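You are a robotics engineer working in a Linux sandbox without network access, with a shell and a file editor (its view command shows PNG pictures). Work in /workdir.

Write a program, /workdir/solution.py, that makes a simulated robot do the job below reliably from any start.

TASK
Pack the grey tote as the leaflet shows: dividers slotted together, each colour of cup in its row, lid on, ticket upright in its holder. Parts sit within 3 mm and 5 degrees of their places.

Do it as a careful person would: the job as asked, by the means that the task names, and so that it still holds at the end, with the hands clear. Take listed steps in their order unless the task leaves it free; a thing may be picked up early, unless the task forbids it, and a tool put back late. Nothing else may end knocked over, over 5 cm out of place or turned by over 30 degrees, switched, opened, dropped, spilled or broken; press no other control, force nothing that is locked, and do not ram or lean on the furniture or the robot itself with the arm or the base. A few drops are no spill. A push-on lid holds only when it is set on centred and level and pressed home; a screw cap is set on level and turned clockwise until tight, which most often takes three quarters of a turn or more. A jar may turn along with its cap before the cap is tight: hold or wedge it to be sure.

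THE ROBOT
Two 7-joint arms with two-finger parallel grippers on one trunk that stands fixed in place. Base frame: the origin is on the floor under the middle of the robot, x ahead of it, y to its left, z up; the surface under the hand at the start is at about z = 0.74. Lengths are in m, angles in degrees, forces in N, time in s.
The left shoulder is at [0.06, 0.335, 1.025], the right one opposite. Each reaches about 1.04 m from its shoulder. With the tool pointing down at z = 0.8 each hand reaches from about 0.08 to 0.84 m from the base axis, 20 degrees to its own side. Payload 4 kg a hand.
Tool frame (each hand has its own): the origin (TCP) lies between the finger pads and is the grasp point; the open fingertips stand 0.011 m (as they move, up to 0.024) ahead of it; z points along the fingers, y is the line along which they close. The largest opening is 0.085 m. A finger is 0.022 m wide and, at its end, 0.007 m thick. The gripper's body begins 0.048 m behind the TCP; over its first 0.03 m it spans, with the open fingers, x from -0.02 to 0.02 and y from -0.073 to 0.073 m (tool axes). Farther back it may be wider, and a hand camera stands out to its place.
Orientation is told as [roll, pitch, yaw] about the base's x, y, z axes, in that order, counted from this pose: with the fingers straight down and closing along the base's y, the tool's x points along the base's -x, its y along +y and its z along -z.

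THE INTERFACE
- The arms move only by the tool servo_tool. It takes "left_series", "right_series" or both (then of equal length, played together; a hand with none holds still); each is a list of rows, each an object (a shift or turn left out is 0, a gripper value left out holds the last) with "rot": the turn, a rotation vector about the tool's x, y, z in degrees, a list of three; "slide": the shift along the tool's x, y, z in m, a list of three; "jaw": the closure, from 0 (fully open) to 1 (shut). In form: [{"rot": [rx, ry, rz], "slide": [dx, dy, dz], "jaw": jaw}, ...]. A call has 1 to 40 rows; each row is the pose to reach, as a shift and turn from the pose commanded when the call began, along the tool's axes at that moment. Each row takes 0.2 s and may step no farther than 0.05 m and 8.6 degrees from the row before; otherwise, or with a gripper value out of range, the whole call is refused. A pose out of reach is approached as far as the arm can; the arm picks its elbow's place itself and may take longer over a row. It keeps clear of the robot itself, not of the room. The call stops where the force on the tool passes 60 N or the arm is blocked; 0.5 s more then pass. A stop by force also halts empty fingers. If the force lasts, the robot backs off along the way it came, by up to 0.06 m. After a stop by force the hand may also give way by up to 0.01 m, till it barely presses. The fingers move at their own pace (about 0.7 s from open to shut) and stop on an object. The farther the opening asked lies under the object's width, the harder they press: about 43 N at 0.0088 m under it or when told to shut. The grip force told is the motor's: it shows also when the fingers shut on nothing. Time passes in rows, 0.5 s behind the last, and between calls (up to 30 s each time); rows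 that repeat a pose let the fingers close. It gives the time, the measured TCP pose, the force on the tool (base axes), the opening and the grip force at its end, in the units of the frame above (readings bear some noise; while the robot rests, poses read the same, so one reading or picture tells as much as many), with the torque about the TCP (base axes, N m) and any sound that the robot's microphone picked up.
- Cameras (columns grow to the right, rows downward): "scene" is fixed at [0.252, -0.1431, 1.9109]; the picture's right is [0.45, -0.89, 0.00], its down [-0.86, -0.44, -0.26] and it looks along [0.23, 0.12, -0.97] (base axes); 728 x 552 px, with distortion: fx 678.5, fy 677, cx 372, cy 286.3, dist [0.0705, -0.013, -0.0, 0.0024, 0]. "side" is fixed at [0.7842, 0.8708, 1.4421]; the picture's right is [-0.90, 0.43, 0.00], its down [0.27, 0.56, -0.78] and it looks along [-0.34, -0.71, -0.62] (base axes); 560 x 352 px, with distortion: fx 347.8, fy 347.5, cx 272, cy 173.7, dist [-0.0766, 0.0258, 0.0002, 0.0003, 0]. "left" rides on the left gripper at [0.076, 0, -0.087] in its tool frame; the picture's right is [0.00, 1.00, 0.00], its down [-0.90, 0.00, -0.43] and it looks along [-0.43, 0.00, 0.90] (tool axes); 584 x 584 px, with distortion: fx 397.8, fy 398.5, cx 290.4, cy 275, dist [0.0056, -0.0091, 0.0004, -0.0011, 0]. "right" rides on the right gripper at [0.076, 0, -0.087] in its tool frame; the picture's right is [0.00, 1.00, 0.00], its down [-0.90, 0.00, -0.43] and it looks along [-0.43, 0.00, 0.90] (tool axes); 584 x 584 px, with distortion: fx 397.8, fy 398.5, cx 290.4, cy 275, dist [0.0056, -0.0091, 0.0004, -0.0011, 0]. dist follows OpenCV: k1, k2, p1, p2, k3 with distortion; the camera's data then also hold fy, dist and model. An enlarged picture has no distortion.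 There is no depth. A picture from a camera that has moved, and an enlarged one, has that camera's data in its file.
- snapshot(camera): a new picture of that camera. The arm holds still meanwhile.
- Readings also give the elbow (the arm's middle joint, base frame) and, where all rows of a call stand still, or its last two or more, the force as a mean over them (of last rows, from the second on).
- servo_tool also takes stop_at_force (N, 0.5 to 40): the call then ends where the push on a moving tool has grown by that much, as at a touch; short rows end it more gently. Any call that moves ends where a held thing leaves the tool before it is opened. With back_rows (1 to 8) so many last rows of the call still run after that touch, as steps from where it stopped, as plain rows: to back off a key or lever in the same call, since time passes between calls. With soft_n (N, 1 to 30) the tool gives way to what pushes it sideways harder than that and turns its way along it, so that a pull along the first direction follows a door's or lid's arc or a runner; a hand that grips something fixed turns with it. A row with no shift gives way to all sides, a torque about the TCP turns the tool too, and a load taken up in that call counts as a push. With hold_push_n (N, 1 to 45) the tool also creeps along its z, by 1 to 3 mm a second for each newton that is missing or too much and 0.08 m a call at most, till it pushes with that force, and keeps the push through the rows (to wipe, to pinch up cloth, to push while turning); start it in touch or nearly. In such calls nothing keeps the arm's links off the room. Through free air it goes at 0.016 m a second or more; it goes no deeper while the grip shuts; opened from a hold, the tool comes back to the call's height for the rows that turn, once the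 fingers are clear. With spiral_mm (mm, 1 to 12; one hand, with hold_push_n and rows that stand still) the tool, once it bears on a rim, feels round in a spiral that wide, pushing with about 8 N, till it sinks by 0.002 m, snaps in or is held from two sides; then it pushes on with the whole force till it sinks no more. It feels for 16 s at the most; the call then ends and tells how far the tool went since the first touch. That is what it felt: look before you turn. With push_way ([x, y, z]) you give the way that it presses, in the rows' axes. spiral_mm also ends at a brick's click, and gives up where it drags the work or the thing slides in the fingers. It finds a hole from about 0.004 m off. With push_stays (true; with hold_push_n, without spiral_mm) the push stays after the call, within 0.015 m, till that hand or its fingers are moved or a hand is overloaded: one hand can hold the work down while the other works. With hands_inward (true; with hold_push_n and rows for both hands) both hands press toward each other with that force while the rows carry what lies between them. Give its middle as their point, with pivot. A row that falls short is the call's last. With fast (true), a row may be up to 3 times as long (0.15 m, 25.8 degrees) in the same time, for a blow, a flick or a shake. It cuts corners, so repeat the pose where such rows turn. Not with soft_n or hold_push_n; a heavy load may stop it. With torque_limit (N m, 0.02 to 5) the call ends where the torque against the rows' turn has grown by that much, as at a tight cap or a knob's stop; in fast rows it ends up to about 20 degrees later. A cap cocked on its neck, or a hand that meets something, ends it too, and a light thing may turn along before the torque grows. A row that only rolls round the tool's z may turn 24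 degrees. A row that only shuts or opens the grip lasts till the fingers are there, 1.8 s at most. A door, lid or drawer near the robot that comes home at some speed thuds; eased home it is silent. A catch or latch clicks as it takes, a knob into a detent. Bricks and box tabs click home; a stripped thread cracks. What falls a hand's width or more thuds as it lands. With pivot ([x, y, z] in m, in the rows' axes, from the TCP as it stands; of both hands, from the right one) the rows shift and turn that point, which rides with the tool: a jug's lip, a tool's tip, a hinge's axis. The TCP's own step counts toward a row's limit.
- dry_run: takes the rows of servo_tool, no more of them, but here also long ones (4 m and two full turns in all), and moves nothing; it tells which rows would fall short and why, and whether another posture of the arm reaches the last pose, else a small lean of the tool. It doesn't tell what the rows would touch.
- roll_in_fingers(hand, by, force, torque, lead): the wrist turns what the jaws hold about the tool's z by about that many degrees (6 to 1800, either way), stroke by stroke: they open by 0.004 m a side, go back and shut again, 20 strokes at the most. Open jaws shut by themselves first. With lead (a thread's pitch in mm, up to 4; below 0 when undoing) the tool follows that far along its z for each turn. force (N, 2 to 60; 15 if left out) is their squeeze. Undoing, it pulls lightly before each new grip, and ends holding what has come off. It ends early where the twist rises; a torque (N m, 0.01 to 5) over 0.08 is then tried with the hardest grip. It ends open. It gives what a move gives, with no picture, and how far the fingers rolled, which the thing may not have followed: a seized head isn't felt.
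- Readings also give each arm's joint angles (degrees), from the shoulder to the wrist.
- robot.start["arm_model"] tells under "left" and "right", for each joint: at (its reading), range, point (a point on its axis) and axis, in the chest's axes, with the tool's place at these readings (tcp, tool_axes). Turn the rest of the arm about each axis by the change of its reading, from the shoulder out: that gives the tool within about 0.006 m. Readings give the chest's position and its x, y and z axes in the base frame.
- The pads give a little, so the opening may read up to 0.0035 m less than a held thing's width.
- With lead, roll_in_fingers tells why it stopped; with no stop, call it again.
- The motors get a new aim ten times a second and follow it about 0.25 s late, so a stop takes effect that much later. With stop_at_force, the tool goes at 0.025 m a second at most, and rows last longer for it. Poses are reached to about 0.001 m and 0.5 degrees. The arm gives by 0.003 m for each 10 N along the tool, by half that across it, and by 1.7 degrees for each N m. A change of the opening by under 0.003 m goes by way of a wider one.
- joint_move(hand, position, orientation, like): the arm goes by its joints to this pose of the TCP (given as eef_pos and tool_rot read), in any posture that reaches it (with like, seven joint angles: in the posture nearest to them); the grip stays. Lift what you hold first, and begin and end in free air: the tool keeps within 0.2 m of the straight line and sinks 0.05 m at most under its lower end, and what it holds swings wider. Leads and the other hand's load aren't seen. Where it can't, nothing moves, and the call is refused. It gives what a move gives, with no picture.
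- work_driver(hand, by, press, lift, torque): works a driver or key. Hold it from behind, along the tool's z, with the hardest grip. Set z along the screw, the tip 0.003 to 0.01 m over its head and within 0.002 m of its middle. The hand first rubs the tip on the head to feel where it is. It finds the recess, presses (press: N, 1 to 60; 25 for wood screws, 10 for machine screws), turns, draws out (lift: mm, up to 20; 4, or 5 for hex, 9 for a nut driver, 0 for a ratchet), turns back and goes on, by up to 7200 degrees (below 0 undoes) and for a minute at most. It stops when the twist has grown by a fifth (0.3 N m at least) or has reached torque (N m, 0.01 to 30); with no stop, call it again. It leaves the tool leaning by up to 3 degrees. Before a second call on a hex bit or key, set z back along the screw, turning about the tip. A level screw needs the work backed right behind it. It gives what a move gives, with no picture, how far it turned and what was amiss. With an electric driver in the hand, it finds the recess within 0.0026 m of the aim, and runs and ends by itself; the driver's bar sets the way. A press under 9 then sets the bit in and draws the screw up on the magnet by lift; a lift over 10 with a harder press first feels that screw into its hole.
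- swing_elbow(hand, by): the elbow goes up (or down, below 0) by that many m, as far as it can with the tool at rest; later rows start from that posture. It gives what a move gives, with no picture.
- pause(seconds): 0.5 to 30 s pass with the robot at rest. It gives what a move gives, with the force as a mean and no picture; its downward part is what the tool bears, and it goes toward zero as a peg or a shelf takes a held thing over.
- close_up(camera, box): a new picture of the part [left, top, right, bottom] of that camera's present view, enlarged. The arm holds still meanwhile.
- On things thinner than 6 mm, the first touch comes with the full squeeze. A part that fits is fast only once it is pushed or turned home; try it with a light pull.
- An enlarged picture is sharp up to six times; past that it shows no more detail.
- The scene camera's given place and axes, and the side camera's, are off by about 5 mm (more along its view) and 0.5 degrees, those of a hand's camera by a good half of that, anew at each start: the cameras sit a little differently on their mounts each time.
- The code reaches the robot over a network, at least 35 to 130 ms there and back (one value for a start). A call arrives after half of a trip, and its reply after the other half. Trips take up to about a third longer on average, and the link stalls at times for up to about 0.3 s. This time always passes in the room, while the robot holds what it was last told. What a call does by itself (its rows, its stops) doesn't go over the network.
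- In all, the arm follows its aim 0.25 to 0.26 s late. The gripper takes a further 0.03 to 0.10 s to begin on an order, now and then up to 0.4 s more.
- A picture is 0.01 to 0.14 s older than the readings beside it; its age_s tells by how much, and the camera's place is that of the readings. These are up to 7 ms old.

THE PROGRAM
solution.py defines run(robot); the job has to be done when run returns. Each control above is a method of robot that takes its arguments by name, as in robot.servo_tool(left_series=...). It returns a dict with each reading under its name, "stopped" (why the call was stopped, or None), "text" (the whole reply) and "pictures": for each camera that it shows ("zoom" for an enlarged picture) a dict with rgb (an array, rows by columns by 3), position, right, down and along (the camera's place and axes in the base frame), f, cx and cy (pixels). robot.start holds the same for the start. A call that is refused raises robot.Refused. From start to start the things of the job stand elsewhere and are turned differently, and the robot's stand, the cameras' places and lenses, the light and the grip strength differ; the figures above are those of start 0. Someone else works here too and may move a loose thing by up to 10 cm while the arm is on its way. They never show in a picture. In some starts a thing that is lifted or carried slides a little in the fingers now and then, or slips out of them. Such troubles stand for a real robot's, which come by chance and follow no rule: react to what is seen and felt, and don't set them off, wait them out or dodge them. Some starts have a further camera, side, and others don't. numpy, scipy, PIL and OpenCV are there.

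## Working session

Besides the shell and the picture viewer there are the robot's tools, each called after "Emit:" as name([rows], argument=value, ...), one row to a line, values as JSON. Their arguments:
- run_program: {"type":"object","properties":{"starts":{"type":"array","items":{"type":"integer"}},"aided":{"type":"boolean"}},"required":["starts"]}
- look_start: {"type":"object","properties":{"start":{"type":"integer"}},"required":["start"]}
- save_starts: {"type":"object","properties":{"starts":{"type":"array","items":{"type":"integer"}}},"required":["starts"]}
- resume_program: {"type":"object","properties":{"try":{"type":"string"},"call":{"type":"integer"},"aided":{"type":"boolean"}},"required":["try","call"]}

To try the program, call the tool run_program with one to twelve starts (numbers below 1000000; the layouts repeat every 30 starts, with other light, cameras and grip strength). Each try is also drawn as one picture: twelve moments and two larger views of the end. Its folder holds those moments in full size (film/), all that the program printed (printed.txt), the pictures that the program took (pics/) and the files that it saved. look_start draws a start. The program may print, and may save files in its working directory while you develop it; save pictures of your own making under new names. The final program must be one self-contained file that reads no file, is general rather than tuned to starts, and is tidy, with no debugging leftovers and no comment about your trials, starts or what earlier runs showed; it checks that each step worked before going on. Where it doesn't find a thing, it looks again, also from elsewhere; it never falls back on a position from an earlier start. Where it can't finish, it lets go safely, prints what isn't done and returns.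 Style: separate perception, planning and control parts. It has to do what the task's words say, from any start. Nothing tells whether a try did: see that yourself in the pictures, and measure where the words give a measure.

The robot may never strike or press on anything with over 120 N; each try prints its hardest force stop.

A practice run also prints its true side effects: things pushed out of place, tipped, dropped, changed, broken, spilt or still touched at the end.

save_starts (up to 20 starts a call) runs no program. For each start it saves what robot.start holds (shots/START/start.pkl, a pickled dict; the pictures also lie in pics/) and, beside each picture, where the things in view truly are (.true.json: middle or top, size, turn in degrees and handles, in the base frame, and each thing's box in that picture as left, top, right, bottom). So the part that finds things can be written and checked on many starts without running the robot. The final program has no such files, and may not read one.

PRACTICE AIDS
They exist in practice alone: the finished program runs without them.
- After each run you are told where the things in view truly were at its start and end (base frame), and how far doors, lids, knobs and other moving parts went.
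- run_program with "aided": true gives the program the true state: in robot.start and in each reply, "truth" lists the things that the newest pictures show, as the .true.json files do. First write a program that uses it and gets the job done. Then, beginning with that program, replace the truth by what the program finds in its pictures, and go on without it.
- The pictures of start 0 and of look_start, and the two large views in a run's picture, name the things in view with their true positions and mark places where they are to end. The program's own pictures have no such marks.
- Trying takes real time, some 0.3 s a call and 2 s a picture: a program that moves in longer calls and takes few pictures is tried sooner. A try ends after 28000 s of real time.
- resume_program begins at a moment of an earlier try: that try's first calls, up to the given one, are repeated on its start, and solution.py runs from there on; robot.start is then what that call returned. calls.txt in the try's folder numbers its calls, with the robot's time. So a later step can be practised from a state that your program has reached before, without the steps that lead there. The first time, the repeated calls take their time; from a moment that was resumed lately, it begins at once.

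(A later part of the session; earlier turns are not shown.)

Emit:
run_program(starts=[0,4,127,126])

```text
start 0: the program ran to its end; ended at 1125 s after 624 calls; force stops 0; side effects: none; picture: runs/026_start0/film.png
truly, at the start (base frame, m): grey tote middle [0.485, 0.059, 0.769], turned 96.0 degrees; long divider middle [0.467, 0.365, 0.766], turned -90.0 degrees; long divider middle [0.493, 0.365, 0.766], turned -90.0 degrees; short divider middle [0.388, 0.403, 0.766], turned -90.0 degrees; short divider middle [0.414, 0.403, 0.766], turned -90.0 degrees; short divider middle [0.44, 0.365, 0.766], turned -90.0 degrees; white tasting cup middle [0.552, -0.121, 0.763], turned -129.0 degrees; white tasting cup middle [0.507, -0.217, 0.771], turned 5.0 degrees; white tasting cup middle [0.575, -0.385, 0.771], turned 126.0 degrees; white tasting cup middle [0.856, -0.349, 0.763], turned 29.0 degrees; green tasting cup middle [0.369, -0.372, 0.763], turned -11.0 degrees; green tasting cup middle [0.404, -0.179, 0.771], turned -128.0 degrees; green tasting cup middle [0.697, -0.125, 0.763], turned -164.0 degrees; green tasting cup middle [0.499, -0.386, 0.771], turned 173.0 degrees; blue tasting cup middle [0.577, -0.218, 0.771], turned 44.0 degrees; blue tasting cup middle [0.66, -0.495, 0.763], turned -99.0 degrees
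truly, at the end (base frame, m): grey tote middle [0.482, 0.059, 0.769], turned 96.0 degrees; long divider middle [0.449, 0.055, 0.762], turned 96.0 degrees; long divider middle [0.507, 0.062, 0.762], turned 96.0 degrees; short divider middle [0.478, 0.059, 0.762], turned -174.0 degrees; short divider middle [0.485, 0.002, 0.762], turned -174.0 degrees; short divider middle [0.472, 0.116, 0.762], turned -174.0 degrees; white tasting cup middle [0.539, 0.037, 0.767], turned 124.0 degrees; white tasting cup middle [0.533, 0.094, 0.767], turned -126.0 degrees; white tasting cup middle [0.546, -0.021, 0.767], turned 150.0 degrees; white tasting cup middle [0.525, 0.152, 0.767], turned 58.0 degrees; green tasting cup middle [0.469, 0.146, 0.767], turned -67.0 degrees; green tasting cup middle [0.488, -0.029, 0.767], turned -51.0 degrees; green tasting cup middle [0.475, 0.087, 0.767], turned -135.0 degrees; green tasting cup middle [0.482, 0.03, 0.767], turned 135.0 degrees; blue tasting cup middle [0.423, 0.024, 0.767], turned 27.0 degrees; blue tasting cup middle [0.43, -0.034, 0.767], turned -3.0 degrees
a short divider: the short divider slipped in the fingers
a white cup: the fingers missed the white cup
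a white cup: the white cup is no longer where it was
a white cup: the fingers missed the white cup
The tote is packed.

start 4: the program ran to its end; ended at 1103 s after 649 calls; force stops 0; side effects: none; picture: runs/026_start4/film.png
truly, at the start (base frame, m): grey tote middle [0.689, -0.012, 0.769], turned -95.0 degrees; long divider middle [0.58, 0.321, 0.766], turned -93.0 degrees; long divider middle [0.606, 0.32, 0.766], turned -93.0 degrees; short divider middle [0.503, 0.363, 0.766], turned -93.0 degrees; short divider middle [0.529, 0.361, 0.766], turned -93.0 degrees; short divider middle [0.554, 0.323, 0.766], turned -93.0 degrees; white tasting cup middle [0.454, -0.368, 0.761], turned -93.0 degrees; white tasting cup middle [0.929, -0.3, 0.763], turned -69.0 degrees; white tasting cup middle [0.615, -0.244, 0.771], turned 57.0 degrees; white tasting cup middle [0.907, -0.52, 0.763], turned -120.0 degrees; green tasting cup middle [0.51, -0.019, 0.763], turned 91.0 degrees; green tasting cup middle [0.669, -0.347, 0.771], turned 149.0 degrees; green tasting cup middle [0.756, -0.436, 0.771], turned -19.0 degrees; green tasting cup middle [0.771, -0.195, 0.763], turned -35.0 degrees; blue tasting cup middle [0.474, -0.463, 0.763], turned 50.0 degrees; blue tasting cup middle [0.529, -0.152, 0.763], turned -95.0 degrees
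truly, at the end (base frame, m): grey tote middle [0.69, -0.017, 0.769], turned -95.0 degrees; long divider middle [0.723, -0.019, 0.762], turned 85.0 degrees; long divider middle [0.665, -0.014, 0.762], turned 85.0 degrees; short divider middle [0.693, -0.017, 0.762], turned 175.0 degrees; short divider middle [0.699, 0.041, 0.762], turned 175.0 degrees; short divider middle [0.689, -0.075, 0.762], turned 175.0 degrees; white tasting cup middle [0.628, -0.099, 0.767], turned 130.0 degrees; white tasting cup middle [0.633, -0.041, 0.767], turned 122.0 degrees; white tasting cup middle [0.643, 0.074, 0.767], turned -173.0 degrees; white tasting cup middle [0.639, 0.016, 0.767], turned -19.0 degrees; green tasting cup middle [0.702, 0.069, 0.767], turned -114.0 degrees; green tasting cup middle [0.691, -0.046, 0.767], turned -59.0 degrees; green tasting cup middle [0.696, 0.012, 0.767], turned 67.0 degrees; green tasting cup middle [0.685, -0.103, 0.767], turned -108.0 degrees; blue tasting cup middle [0.742, -0.108, 0.767], turned 139.0 degrees; blue tasting cup middle [0.759, 0.064, 0.767], turned -58.0 degrees
a short divider: the short divider slipped in the fingers
the ticket: no arm can bring a ticket to its place
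The tote is packed.

start 127: the program ran to its end; ended at 1043 s after 600 calls; force stops 0; side effects: none; picture: runs/026_start127/film.png
truly, at the start (base frame, m): grey tote middle [0.52, 0.07, 0.769], turned -90.0 degrees; long divider middle [0.423, 0.412, 0.766], turned -87.0 degrees; long divider middle [0.45, 0.413, 0.766], turned -87.0 degrees; short divider middle [0.342, 0.446, 0.766], turned -87.0 degrees; short divider middle [0.368, 0.447, 0.766], turned -87.0 degrees; short divider middle [0.397, 0.411, 0.766], turned -87.0 degrees; white tasting cup middle [0.368, -0.027, 0.763], turned 5.0 degrees; white tasting cup middle [0.497, -0.337, 0.771], turned 44.0 degrees; white tasting cup middle [0.595, -0.17, 0.771], turned 38.0 degrees; white tasting cup middle [0.679, -0.398, 0.763], turned 11.0 degrees; green tasting cup middle [0.477, -0.1, 0.763], turned -161.0 degrees; green tasting cup middle [0.653, -0.01, 0.763], turned 179.0 degrees; green tasting cup middle [0.587, -0.289, 0.771], turned 60.0 degrees; green tasting cup middle [0.771, -0.187, 0.763], turned -119.0 degrees; blue tasting cup middle [0.307, -0.229, 0.761], turned 84.0 degrees; blue tasting cup middle [0.501, -0.43, 0.763], turned 112.0 degrees
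truly, at the end (base frame, m): grey tote middle [0.519, 0.067, 0.769], turned -90.0 degrees; long divider middle [0.552, 0.067, 0.762], turned 90.0 degrees; long divider middle [0.493, 0.067, 0.762], turned 90.0 degrees; short divider middle [0.522, 0.066, 0.762], turned 180.0 degrees; short divider middle [0.522, 0.125, 0.762], turned 180.0 degrees; short divider middle [0.522, 0.009, 0.762], turned 180.0 degrees; white tasting cup middle [0.464, 0.037, 0.767], turned 5.0 degrees; white tasting cup middle [0.463, 0.097, 0.767], turned 91.0 degrees; white tasting cup middle [0.465, 0.154, 0.767], turned -140.0 degrees; green tasting cup middle [0.524, 0.095, 0.767], turned -161.0 degrees; green tasting cup middle [0.523, 0.038, 0.767], turned -92.0 degrees; green tasting cup middle [0.523, 0.153, 0.767], turned -145.0 degrees; green tasting cup middle [0.522, -0.02, 0.767], turned 90.0 degrees; blue tasting cup middle [0.581, -0.022, 0.767], turned 178.0 degrees; blue tasting cup middle [0.582, 0.094, 0.767], turned -90.0 degrees; blue tasting cup middle [0.58, 0.037, 0.767], turned 80.0 degrees
a blue cup: the fingers missed the blue cup
The tote is packed.

start 126: the program ran to its end; ended at 1368 s after 850 calls; force stops 0; side effects: none; picture: runs/026_start126/film.png
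truly, at the start (base frame, m): grey tote middle [0.687, -0.044, 0.769], turned 79.0 degrees; long divider middle [0.568, 0.267, 0.766], turned -91.0 degrees; long divider middle [0.595, 0.266, 0.766], turned -91.0 degrees; short divider middle [0.489, 0.306, 0.766], turned -91.0 degrees; short divider middle [0.516, 0.305, 0.766], turned -91.0 degrees; short divider middle [0.542, 0.267, 0.766], turned -91.0 degrees; white tasting cup middle [0.688, -0.294, 0.771], turned 31.0 degrees; white tasting cup middle [0.847, -0.589, 0.763], turned 78.0 degrees; white tasting cup middle [0.946, -0.404, 0.763], turned 86.0 degrees; white tasting cup middle [0.554, -0.39, 0.771], turned 160.0 degrees; green tasting cup middle [0.523, -0.113, 0.763], turned -54.0 degrees; green tasting cup middle [0.698, -0.589, 0.763], turned -62.0 degrees; green tasting cup middle [0.566, -0.475, 0.771], turned -142.0 degrees; green tasting cup middle [0.87, -0.44, 0.763], turned -99.0 degrees; blue tasting cup middle [0.507, -0.221, 0.763], turned 65.0 degrees; blue tasting cup middle [0.47, -0.494, 0.763], turned -85.0 degrees
truly, at the end (base frame, m): grey tote middle [0.702, -0.052, 0.769], turned 79.0 degrees; long divider middle [0.67, -0.045, 0.762], turned -101.0 degrees; long divider middle [0.727, -0.057, 0.762], turned -101.0 degrees; short divider middle [0.698, -0.052, 0.762], turned -11.0 degrees; short divider middle [0.687, -0.109, 0.762], turned 169.0 degrees; short divider middle [0.71, 0.006, 0.762], turned -11.0 degrees; white tasting cup middle [0.738, -0.147, 0.767], turned 37.0 degrees; white tasting cup middle [0.761, -0.035, 0.767], turned 162.0 degrees; white tasting cup middle [0.773, 0.024, 0.767], turned -86.0 degrees; white tasting cup middle [0.749, -0.091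, 0.767], turned -123.0 degrees; green tasting cup middle [0.693, -0.08, 0.767], turned -88.0 degrees; green tasting cup middle [0.704, -0.023, 0.767], turned 17.0 degrees; green tasting cup middle [0.681, -0.135, 0.767], turned -113.0 degrees; green tasting cup middle [0.716, 0.033, 0.767], turned 93.0 degrees; blue tasting cup middle [0.624, -0.125, 0.767], turned 121.0 degrees; blue tasting cup middle [0.636, -0.067, 0.767], turned -54.0 degrees
a long divider: the long divider does not go in
the ticket: no arm can bring a ticket to its place
the ticket: no arm can bring a ticket to its place
The tote is packed.
```

```bash
cd /workdir && ls && ls runs | tail -8 && wc -l src/*.py && cat dev/L.sh dev/ctx.sh dev/ev.sh dev/sum.sh
```

```text
dev
pics
runs
shots
solution.py
src
src_016
src_021
src_023
src_024
start0
v
025_start125
025_start126
025_start140
025_start147
026_start0
026_start126
026_start127
026_start4
   242 src/a_head.py
   317 src/b_view.py
   562 src/c_find.py
   610 src/e_plan.py
   227 src/g_control.py
   552 src/j_job.py
  2510 total
L () 
{ 
    awk -v a=$3 -v b=$4 '{n=substr($1,2)+0; if(n>=a && n<=b) print}' runs/$1_start$2/log.txt | sed "s/{'stop_at_force': /{/; s/servo //; s/  */ /g; s/stopped in row//" | cut -c1-${W:-135}
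}
#!/bin/bash
# usage: dev/ctx.sh run start pattern before after [nth]
f=/workdir/runs/$1_start$2/log.txt; n=$(grep -n -- "$3" $f | sed -n "${6:-1}p" | cut -d: -f1)
sed -n "$((n-$4)),$((n+$5))p" $f | sed 's/stopped in row/row/; s/ (left hand)//; s/ (right hand)//; s/the force on the tool changed.*asked/force/; s/; the commanded pose.*\( SOUND\)/\1/; s/; the commanded.*//; s/stop_at_force/saf/; s/ J \[[^]]*\] L[0-9]*//; s/    servo/ s/' | cut -c1-${W:-130}
#!/bin/bash
# usage: dev/ev.sh run start [fromcall] -> events
grep -E "STEP|INJECT|SEEK|RAKE|HANDOVER|REGROUP|TAKE|SOUND|END|LOWER left ([4-9]|[1-9][0-9])|GRIP|MEASURE|HELDPLATE${X}" /workdir/runs/$1_start$2/log.txt | awk -v f=${3:-0} '{n=substr($1,2)+0; if(n>=f) print}' | sed 's/\].*SOUND/] SOUND/; s/ divider//g; s/ t=[0-9]* cpu.*//; s/ free / f/; s/ pitch / p/; s/ on their way.*//' | cut -c1-105 | head -${N:-50}
#!/bin/bash
# usage: dev/sum.sh run   -> short digest of each try
for d in /workdir/runs/$1_start*; do f=$d/log.txt
echo "== $(basename $d) $(tail -1 $f | cut -c1-60) takes $(grep -c TAKE $f) sweeps $(( $(grep -c 'look.*sweep' $f) / 8 )) | $(tail -1 $d/printed.txt | cut -c1-70)"
grep "REGROUP\|SOUND\|THREAD\|Traceback\|Error" $f | sed 's/\].*SOUND/] SOUND/' | cut -c1-110 | head -${N:-8}
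done
```

```bash
cd /workdir && cat src/a_head.py
```

```text
"""Packs the grey tote: dividers, cups by colour, lid and ticket.

After the shared geometry and the sizes of the parts, the file has four
parts: perception (pictures to poses), planning (reach, clearance, grips and
viewpoints), control (the arms) and the job itself. Lengths are in metres and
angles in radians unless a name says otherwise.
"""
import contextlib
import copy
import functools
import itertools
from dataclasses import dataclass, field, replace

import cv2
import numpy as np
from scipy import fft
from scipy.spatial import KDTree
from scipy.spatial.transform import Rotation

# ================================================================= geometry

X, Y, Z = np.eye(3)
MM = 0.001
DEG = np.pi / 180


def norm(v):
    return np.linalg.norm(v, axis=-1)


def unit(v):
    return v / np.maximum(norm(v), 1e-12)[..., None]


def turn(vector):
    """Rotation matrix of a rotation vector."""
    return cv2.Rodrigues(np.asarray(vector, float))[0]


def turn_vector(matrix):
    return Rotation.from_matrix(matrix).as_rotvec()


def angle_between(a, b):
    return np.arctan2(norm(np.cross(a, b)), np.dot(a, b))


def swing(a, b):
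    """Rotation vector of the shortest turn that takes direction a to b."""
    return unit(np.cross(a, b)) * angle_between(a, b)


def wrap(angle, period=2 * np.pi):
    return (angle + period / 2) % period - period / 2


def signed(*angles):
    return sorted({sign * angle * DEG for angle in angles for sign in (-1, 1)}, key=abs)


def heading(v):
    return np.arctan2(v[1], v[0])


def level(angle):
    """Level unit vector with this heading."""
    return np.array([np.cos(angle), np.sin(angle), 0.0])


def corners(low, high):
    return np.array(list(itertools.product(*zip(low, high))), float)


def circle(radius, height, count=32):
    angles = np.arange(count) * 2 * np.pi / count
    return np.stack([radius * np.cos(angles), radius * np.sin(angles), np.full(count, height)], 1)


class Pose:
    """A rigid transform: position p and rotation R."""

    def __init__(self, p=(0, 0, 0), R=None):
        self.p = np.array(p, float)
        self.R = np.eye(3) if R is None else np.array(R, float)

    @staticmethod
    def flat(x, y, z, yaw=0.0):
        return Pose((x, y, z), turn(Z * yaw))

    @staticmethod
    def of(step):
        """The pose made of a shift (three values) and a rotation vector."""
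        return Pose(step[:3], turn(step[3:]))

    def __matmul__(self, other):
        return Pose(self.p + self.R @ other.p, self.R @ other.R)

    def __call__(self, points):
        return np.asarray(points) @ self.R.T + self.p

    def local(self, points):
        return (np.asarray(points) - self.p) @ self.R

    def inverse(self):
        return Pose(-self.R.T @ self.p, self.R.T)

    def shifted(self, by):
        return Pose(self.p + by, self.R)

    def step_to(self, other):
        """Shift and rotation vector, in this pose's axes, that lead to the other."""
        return np.concatenate([self.local(other.p), turn_vector(self.R.T @ other.R)])

    @property
    def yaw(self):
        return heading(self.R[:, 0])

    @property
    def tilt(self):
        return angle_between(self.R[:, 2], Z)


HALF_TURN = Pose.flat(0, 0, 0, np.pi)

# ============================================================ the work's sizes
# Each part's frame has its origin under the middle of the part, z up and x
# along its length. The tote's ticket holder is on its -y wall.

TABLE = 0.74
BOARD = 8 * MM
TOTE = np.array([235, 177, 58]) * MM
TOTE_WALL, TOTE_FLOOR, PITCH = 3 * MM, 4 * MM, 58 * MM
HOLDER_LOW, HOLDER_HIGH = np.array([-34, -95.5, 9]) * MM, np.array([34, -88.5, 35]) * MM
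LONG, SHORT, TICKET = np.array([(228, 3, 36), (170, 3, 36), (60, 1.5, 70)]) * MM
CHAMFER, TAPER = 2.85 * MM, 11 * MM
DIVIDERS = {"long divider": LONG, "short divider": SHORT}
PLATES = {**DIVIDERS, "ticket": TICKET}
LID, LID_PLUG = np.array([235, 177, 9]) * MM, 6 * MM
HANDLE = np.array([80, 14, 18]) * MM
CUP_HEIGHT, CUP_RADIUS, CUP_BORE = 46 * MM, 23 * MM, 20.5 * MM
CUP_PROFILE = np.array([(0, 14.5), (2, 14.5), (8, 20), (22, 22.4), (35, 22.9), (46, 23)]) * MM
LEAFLET = np.array([155, 410, 260]) * MM

# Where the parts belong, in the tote's frame.
DIVIDER_PLACES = ([("long divider", Pose.flat(0, y * PITCH, TOTE_FLOOR)) for y in (0.5, -0.5)]
                  + [("short divider", Pose.flat(x * PITCH, 0, TOTE_FLOOR, np.pi / 2)) for x in (0, -1, 1)])
CUP_PLACES = [(colour, Pose.flat(x * PITCH, y * PITCH, TOTE_FLOOR))
              for colour, y in (("blue", 1), ("green", 0), ("white", -1))
              for x in (-1.5, -0.5, 0.5, 1.5)]
COUNTS = {"long divider": 2, "short divider": 3, "ticket": 1}
LID_PLACE = Pose.flat(0, 0, TOTE[2] - LID_PLUG)
TICKET_PLACE = Pose((0, -90.4 * MM, 10.5 * MM))


def block(size, base=0.0):
    """Low and high corner of a box that stands centred at this height."""
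    return size * (-0.5, -0.5, 0) + Z * base, size * (0.5, 0.5, 1) + Z * base


def tapered(size):
    """Corners of a divider, whose ends draw in towards its top and bottom."""
    low, high = block(size)
    return np.concatenate([corners(low + inset, high - inset) for inset in (X * CHAMFER, Z * TAPER)])


CUP_POINTS = np.concatenate([circle(radius, height) for height, radius in CUP_PROFILE])
SOLIDS = {"long divider": [tapered(LONG)], "short divider": [tapered(SHORT)],
          "lid": [corners(*block(LID)), corners(*block(HANDLE, LID[2]))],
          "ticket": [corners(*block(TICKET))], "cup": [CUP_POINTS]}
# The pegs between which the plates stand on their board.
PEGS = {kind: [corners((side * near, -8, 0), (side * far, 8, 16)) * MM for side in (-1, 1)]
        for kind, near, far in (("long divider", 57, 68), ("short divider", 42, 68), ("ticket", 12, 22))}


@dataclass(eq=False)
class Part:
    """A thing to be packed.

    place is where it belongs in the tote, once it has been put there; stray
    marks a divider or ticket that has come down somewhere out of its stand.
    """
    kind: str
    pose: Pose
    colour: str = ""
    place: Pose = None
    stray: bool = False

    @property
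    def name(self):
        return f"{self.colour} {self.kind}".strip()

    @property
    def solids(self):
        return [self.pose(points) for points in SOLIDS[self.kind]]

    @property
    def relief(self):
        """Solids for a height map; a stray plate is cut up so that its slope shows."""
        if not self.stray:
            return self.solids
        low, piece = block(PLATES[self.kind])[0], PLATES[self.kind] / (4, 1, 6)
        return [self.pose(corners(low, low + piece) + piece * cell) for cell in np.ndindex(4, 1, 6)]

    @property
    def middle(self):
        return self.pose(Z * SOLIDS[self.kind][0][:, 2].max() / 2)

    @property
    def upright(self):
        return self.pose.tilt < 40 * DEG


# ============================================================ the hand's sizes

DOWN = np.diag([-1.0, 1.0, -1.0])
CAMERA = Pose((0.076, 0, -0.087), np.array([[0, 1, 0], [-0.9028, 0, -0.43], [-0.43, 0, 0.9028]]).T)


def fingertip(opening):
    """How far the fingertips stand ahead of the TCP at this opening."""
    return np.sqrt(0.0571 ** 2 - (opening / 2 - 0.0049) ** 2) - 0.0325


def hand_parts(opening):
    """The hand as convex pieces, each given by its corners in the tool frame."""
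    face, tip = opening / 2 / MM, fingertip(opening) / MM
    shut = 1 - opening / 0.085
    knee = (62 - 7 * shut ** 2, -87 + 23 * shut)
    outlines = [
        (11, [(face, tip), (face + 7, tip), (face + 7, tip - 37.5), (face, tip - 37.5)]),
        (7, [(face + 7, tip - 6), (face + 13.5, tip - 8), (face + 13.5, tip - 40), (face + 7, tip - 40)]),
        (14, [(face + 1, tip - 39), (face + 14, tip - 39), (face + 31, tip - 46), (face + 32, tip - 55),
              (face + 1, tip - 52)]),
        (19.5, [(face + 1, tip - 43), (face + 14, tip - 43), (22, -78), (6, -78)]),
        (14, [(face + 19, tip - 53), (face + 32, tip - 49), (knee[0] + 9, knee[1]), (knee[0], knee[1] - 8),
              (30, -85), (22, -72)])]
    parts = [np.array([(x, side * y, z) for x in (-half, half) for y, z in outline])
             for half, outline in outlines for side in (-1, 1)]
    parts += [corners((-30, -38, -100), (30, 38, -64)), corners((-45, -45, -135), (45, 45, -100)),
              corners((58, -20, -120), (101, 20, -81)), corners((-56, -25, -126), (-28, 25, -82)),
              corners((-47, -47, -200), (83, 47, -135))]
    return [part * MM for part in parts]
```

```bash
cd /workdir && cat src/e_plan.py | head -330
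```

```text
# ================================================================= planning
# -------------------------------------------------------------------- reach

SHOULDERS = {"left": np.array([0.06, 0.335, 1.025]), "right": np.array([0.06, -0.335, 1.025])}
UPPER_ARM, FOREARM, WRIST = 0.421, 0.3143, 0.3095
CRUISE = TABLE + 0.09


def opposite(side):
    return "right" if side == "left" else "left"


def wrist(tool):
    return tool.p - WRIST * tool.R[:, 2]


def strain(side, tool, give=0.0):
    """How awkward a tool pose is for an arm with its elbow up: 0 is easy, inf is out of reach."""
    arm = wrist(tool) - SHOULDERS[side]
    length = norm(arm)
    if not 0.258 - 0.01 * give < length < 0.732 + 0.002 * give:
        return np.inf
    way = arm / length
    along = (UPPER_ARM ** 2 - FOREARM ** 2 + length ** 2) / (2 * length)
    forearm = unit(arm - way * along - unit(Z - way[2] * way) * np.sqrt(UPPER_ARM ** 2 - along ** 2))
    x, y, z = forearm @ tool.R
    bend, roll = np.arccos(np.clip(z, -1, 1)) / DEG, abs(np.arctan2(y, x)) / DEG
    square = unit(tool.R @ (y, -x, 0)) @ unit(np.array([-way[1], way[0], 0]))
    if not 18 - 10 * give < bend < 110 + 5 * give or roll > 145 + 25 * give or square < 0.35 - 0.3 * give:
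        return np.inf
    return (max(0, length - 0.70) * 30 + max(0, 0.30 - length) * 15 + max(0, roll - 90) / 70
            + max(0, bend - 100) / 20 + max(0, 35 - bend) / 30 + max(0, 0.8 - square))


def bearing(side, tool):
    """Heading from the shoulder to the wrist."""
    return heading(wrist(tool) - SHOULDERS[side])


def pointing(twist, lean=(0, 0, 0)):
    """Tool axes: pointing down, twisted about the vertical, then leant."""
    return turn(lean) @ turn(Z * twist) @ DOWN


def lean_and_twist(side, tool):
    """Inverse of pointing; the twist is unwrapped to the range that the wrist can roll through."""
    lean = swing(Z, -tool.R[:, 2])
    twist, ahead = heading((turn(-lean) @ tool.R @ DOWN)[:, 0]), bearing(side, tool)
    return lean, ahead + (twist - ahead) % (2 * np.pi)


def path(side, start, twist, goals, stride, swivel):
    """Tool poses, no farther apart than stride and swivel, from a start with about this twist by way of the goals."""
    lean, start_twist = lean_and_twist(side, start)
    here = np.array([*start.p, *lean, twist + wrap(start_twist - twist)])
    for goal in goals:
        lean, twist = lean_and_twist(side, goal)
        leg = np.array([*goal.p, *lean, twist]) - here
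        count = max(1, int(np.ceil(max(norm(leg[:3]) / stride, (norm(leg[3:6]) + abs(leg[6])) / swivel))))
        for _ in range(count):
            here = here + leg / count
            yield Pose(here[:3], pointing(here[6], here[3:6]))


PARKS = {"left": Pose((0.28, 0.58, 1.0), pointing(225 * DEG)), "right": Pose((0.36, -0.38, 0.98), pointing(170 * DEG))}

# ---------------------------------------------------------------- clearance


def cloud(points, spacing):
    """Points along all lines between the corners of a convex thing."""
    lines = [np.linspace(a, b, int(norm(b - a) / spacing) + 2) for a, b in itertools.combinations(points, 2)]
    lines = np.concatenate(lines)
    return lines[np.unique(np.round(lines / spacing), axis=0, return_index=True)[1]]


@functools.lru_cache(maxsize=None)
def hand_clouds(opening):
    """Points of the fingers and of the rest of the hand."""
    parts = hand_parts(opening)
    return [np.concatenate([np.concatenate([part, cloud(part, spacing)]) for part in group])
            for group, spacing in ((parts[:4], 4 * MM), (parts[4:], 10 * MM))]


def bulk(opening, load=None):
    """Points of the hand and of the part that it holds, whose pose is in the tool frame."""
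    held = [] if load is None else [points if load.kind == "cup" else cloud(points, 0.015) for points in load.solids]
    return np.concatenate(hand_clouds(round(opening, 2)) + held)


class Terrain:
    """The height of what stands on the table, with margins of several widths.

    Room to the right of the last cup is not counted on, so the wrist stays left of border.
    """

    CELL, LOW, SHAPE = 2 * MM, np.array([0.1, -0.9]), (560, 900)
    MARGINS = (1, 2, 4, 8, 14)

    def __init__(self, solids, leaflet, cloth, border):
        height = np.zeros(self.SHAPE, np.float32)
        for points in sorted(solids, key=lambda points: points[:, 2].max()):
            outline = cv2.convexHull(self.cells(points)[:, ::-1].astype(np.int32))
            cv2.fillConvexPoly(height, outline, float(points[:, 2].max()))
        if len(cloth):
            cells = tuple(self.cells(cloth).T)
            height[cells] = np.maximum(height[cells], TABLE + 0.045)
        if leaflet is not None:
            places = self.LOW + np.moveaxis(np.indices(self.SHAPE), 0, -1) * self.CELL
            local = (places - leaflet.p[:2]) @ leaflet.R[:2, :2]
            under = (local[..., 0] > -0.005) & (local[..., 0] < 0.2) & (np.abs(local[..., 1]) < LEAFLET[1] / 2 + 0.01)
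            slope = TABLE + np.minimum((local[..., 0] + 0.012) / LEAFLET[0], 1.05) * LEAFLET[2]
            height = np.maximum(height, (slope * under).astype(np.float32))
        self.widened = [cv2.dilate(height, disc(margin, 1)) for margin in self.MARGINS]
        self.border = border

    def cells(self, points):
        return np.clip(np.round((points[:, :2] - self.LOW) / self.CELL).astype(int), 0, np.array(self.SHAPE) - 1)

    def room(self, points, floor=CRUISE - 0.01):
        """The widest margin that these points keep from all things; 0 if they touch one or the floor."""
        if points[:, 2].min() < floor:
            return 0.0
        cells, room = tuple(self.cells(points).T), 0.0
        for margin, height in zip(self.MARGINS, self.widened):
            if (points[:, 2] - height[cells]).min() < margin * self.CELL * 0.6:
                break
            room = margin * self.CELL
        return room

    def overlap(self, points):
        """How deep these points lie within things, as a mean."""
        return np.maximum(self.widened[0][tuple(self.cells(points).T)] - points[:, 2], 0).mean()

    def strain(self, side, tool, give=0.0):
        """An arm's strain, raised where its hand comes near the parked one."""
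        apart = min(norm((point - PARKS[opposite(side)].p)[:2]) for point in (tool.p, wrist(tool)))
        if wrist(tool)[1] < self.border - 0.02 * give or apart < 0.28 - 0.03 * give:
            return np.inf
        return strain(side, tool, give) + 3 * max(0, 0.45 - apart)

    def crowding(self, tool, opening):
        """A cost for a hand that has little room down among the things; inf for none."""
        fingers, body = hand_clouds(opening)
        rooms = self.room(tool(fingers), TABLE + 4 * MM), self.room(tool(body), TABLE + BOARD + 0.01)
        return 2 * MM / rooms[0] + 4 * MM / rooms[1] if min(rooms) else np.inf

    def hover(self, tool, points):
        """The lowest pose straight over this one that is clear of all things."""
        tool = tool.shifted(Z * max(0, CRUISE - tool(points)[:, 2].min()))
        raised = (tool.shifted(Z * height) for height in np.arange(0, 0.08, 0.005))
        return next((pose for pose in raised if self.room(pose(points)) > 0.02), tool)


def route(side, start, twist, goal, terrain, points):
    """Waypoints that take the hand, given as points, to the goal in the clear; None if there are none.

    An arm that begins in a pose which would not be planned gets a short stretch to come out of it.
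    """
    least = max(2 * MM, min(16 * MM, terrain.room(start(points)), terrain.room(goal(points))))
    stretch = 0.15 if terrain.strain(side, start, 0.5) == np.inf else 0.0

    def passable(way):
        return all((norm(step.p - start.p) < stretch or terrain.strain(side, step, 1) < np.inf)
                   and terrain.room(step(points)) >= least for step in path(side, start, twist, way, 0.02, 8 * DEG))

    def raised(pose, height, back=0.0):
        return pose.shifted(Z * max(0, height - pose.p[2]) - level(bearing(side, pose)) * back)

    ways = [[goal]]
    for back in (0, 0.04, 0.12):
        ways += [[raised(start, height, back), raised(goal, height, back), goal] for height in (0.89, 0.94, 1.0)]
    midway = pointing((twist + lean_and_twist(side, goal)[1]) / 2)
    for ahead in ((bearing(side, start) + bearing(side, goal)) / 2, 0):
        middle = SHOULDERS[side] + level(ahead) * 0.48
        ways += [[raised(start, 0.9, back), Pose((*middle[:2], height), midway), raised(goal, 0.9, back), goal]
                 for back in (0, 0.03) for height in (0.93, 1.05)]
    return next(filter(passable, ways), None)


# --------------------------------------------------------------- viewpoints

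SIGHT = CAMERA.R @ unit(np.array([0, -0.22, 1]))


def viewpoints(side, now, target, distance, terrain, points, slant=(0, 0, 0), twists=None):
    """Tool poses, the best first, from which the camera has the target in the free part of its picture.

    slant is the wished level offset of the camera per unit of height over the
    target; twists are the wished twists (the present one if left out).
    """
    wished, back = unit(Z + slant), unit((SHOULDERS[side] - target) * (1, 1, 0))
    present = lean_and_twist(side, now)[1]
    across = np.cross(Z, back)
    ways = [unit(wished + back * b + across * a) for b in (0, 0.2, 0.45, 0.8, 1.3, -0.25) for a in (0, -0.3, 0.3, 0.7)]
    options = []
    for way, roll in itertools.product(ways, np.arange(45, 316, 22.5) * DEG):
        angle = heading(-back) + roll
        axes = pointing(angle, swing(pointing(angle) @ SIGHT, -way))
        tool = Pose(target + way * distance - axes @ CAMERA.p, axes)
        turning = 0.2 * abs(angle - present) if twists is None else min(abs(wrap(angle - np.array(twists))))
        options.append((4 * angle_between(way, wished) + turning + terrain.strain(side, tool), tool))
    options.sort(key=lambda option: option[0])
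    return (tool for cost, tool in options if cost < np.inf and terrain.room(tool(points)) >= 16 * MM)


# ---------------------------------------------------------------- the scene

TOTE_WALLS = [corners(np.where(out > 0, TOTE / 2 - TOTE_WALL, -TOTE / 2) * (1, 1, 0),
                      np.where(out < 0, TOTE_WALL - TOTE / 2, TOTE * (0.5, 0.5, 1))) for out in (X, -X, Y, -Y)]
LEAFLET_WEDGE = np.array([(x, y, z) for x, z in ((0, 0), (1, 1), (1.2, 0)) for y in (-0.5, 0.5)]) * LEAFLET


@dataclass
class Scene:
    """What is known of the table."""
    tote: Pose = None
    leaflet: Pose = None
    loose: list = field(default_factory=list)
    packed: list = field(default_factory=list)
    pegs: list = field(default_factory=list)
    cloth: np.ndarray = ()
    flats: list = ()
    border: float = -0.4

    @property
    def covered(self):
        return any(part.kind == "lid" for part in self.packed)

    def parts(self, name):
        return [part for part in self.loose if name in (part.name, part.kind)]

    def occupant(self, place):
        return next((part for part in self.packed if part.place is place), None)

    def within_tote(self, part):
        return (np.abs(self.tote.local(part.middle)[:2]) < TOTE[:2] / 2 + 0.01).all()

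    def add(self, part):
        (self.packed if part.place else self.loose).append(part)

    def remove(self, part):
        (self.packed if part.place else self.loose).remove(part)

    def seated(self, part, within):
        """Whether a packed part's middle lies within this distance of its place, and it stands straight."""
        meant = replace(part, pose=self.tote @ part.place)
        return norm(part.middle - meant.middle) < within and norm(meant.pose.step_to(part.pose)[3:]) < 3.5 * DEG

    def move_tote(self, pose):
        for part in self.packed:
            part.pose = pose @ self.tote.inverse() @ part.pose
        self.tote = pose

    def terrain(self, without=None):
        solids = self.pegs + [points for part in self.loose + self.packed if part is not without for points in part.relief]
        if self.tote is not None:
            solids += [self.tote(points) for points in TOTE_WALLS + [corners(HOLDER_LOW, HOLDER_HIGH)]]
        if self.leaflet is None:
            solids.append(corners((0.7, -0.5, TABLE), (1.2, 0.5, TABLE + LEAFLET[2])))
        return Terrain(solids, self.leaflet, self.cloth, self.border)

    def inland(self, point):
        """How far a point lies within the span of the things that stand, and so from the table's edge."""
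        things = self.pegs + [self.tote(corners(*block(TOTE))), self.leaflet(LEAFLET_WEDGE)]
        things = np.concatenate(things + [np.reshape(self.flats, (-1, 3))])
        return cv2.pointPolygonTest(cv2.convexHull(things[:, :2].astype(np.float32)), tuple(point[:2]), True)

    def screens(self):
        """The upper halves of the dividers in their stands, which may hide a fallen one."""
        return [part.pose(np.maximum(SOLIDS[part.kind][0], (-1, -1, LONG[2] / 2)))
                for part in self.loose if part.kind in DIVIDERS and not part.stray]

    def large_things(self):
        """Solids whose images are not to be searched for cups."""
        things = [part.solids[0] for part in self.parts("lid")]
        things += [] if self.tote is None else [self.tote(corners(*block(TOTE)))]
        return things + ([] if self.leaflet is None else [self.leaflet(LEAFLET_WEDGE)])


# -------------------------------------------------------------------- grips


@dataclass(eq=False)
class Grip:
    """A way to hold a part: the tool's pose in the part's frame and the fingers' openings."""
    tool: Pose
    free: float
    hold: float
    reads: tuple
    cost: float
    sunk: float = 0.0
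    scoops: bool = False


def tool_at(spot, behind, pitch, opening):
    """The tool pose, pitched about the closing line, that has the spot so far behind its fingertips."""
    axes = turn(Y * pitch) @ DOWN
    return Pose(spot - axes[:, 2] * (fingertip(opening) - behind), axes)


def edge_grips(top, width, depth, offsets, free, reads, cost=0.0):
    """Grips from above on something upright, whose fingertips reach depth under its top."""
    return [Grip(tool_at(np.array([offset, 0, top - depth + 0.011 * abs(np.sin(pitch))]), 0, pitch, width),
                 free, max(0, width - 0.009), reads, cost + 1.5 * abs(pitch) + 25 * abs(offset + 0.008 * np.sin(pitch)))
            for pitch in signed(0, 10, 20, 30, 38) for offset in np.array(offsets) * MM - 0.008 * np.sin(pitch)]


# The cells leave no room for fingers beside a cup, so it goes in on fingers spread within it.
INNER_GRIPS = [Grip(tool_at(Z * 0.033, 0.0205 - 0.011 * abs(pitch), pitch, 0), 0.0, 0.0167, (0.006, 0.016),
                    3 * abs(pitch), 0.033) for pitch in signed(0, 8, 16)]
OUTER_GRIPS = [Grip(tool_at(Z * 0.03, 0.007, pitch, 0.044), 0.06, 0.038, (0.04, 0.048), 0.5)
               for pitch in signed(0, 20, 33, 45, 57, 70, 87, 110, 135, 155)]
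GRIPS = {
    "long divider": edge_grips(LONG[2], LONG[1], 0.024, (0, -25, 25), 0.012, (0.0015, 0.0045)),
    "short divider": edge_grips(SHORT[2], SHORT[1], 0.024, (0,), 0.012, (0.0015, 0.0045)),
    "cup": INNER_GRIPS,
    "lid": edge_grips(LID[2] + HANDLE[2], HANDLE[1], 0.0145, (0, -15, 15), 0.034, (0.011, 0.016)),
    "ticket": edge_grips(TICKET[2], TICKET[1], 0.016, (0,), 0.014, (0.0005, 0.003))}
WALL_GRIPS = [replace(grip, tool=Pose.flat(*(out * (TOTE - TOTE_WALL) / 2), heading(out) + way) @ grip.tool)
              for grip in edge_grips(TOTE[2], TOTE_WALL, 0.013, (0,), 0.014, (0.0015, 0.0045))[:3]
              for out in (X, -X, Y, -Y) for way in signed(90)]
# Not grips, but shut fingertips that rest on a spot, or across a divider's top.
RAKES = [Grip(tool_at(0 * Z, 0, pitch, 0), 0.0, 0.0, (), abs(pitch)) for pitch in signed(0, 10, 20)]
TAMPERS = [replace(grip, tool=Pose.flat(0, 0, LONG[2], np.pi / 2) @ grip.tool) for grip in RAKES]


def stances(kind, pose):
```

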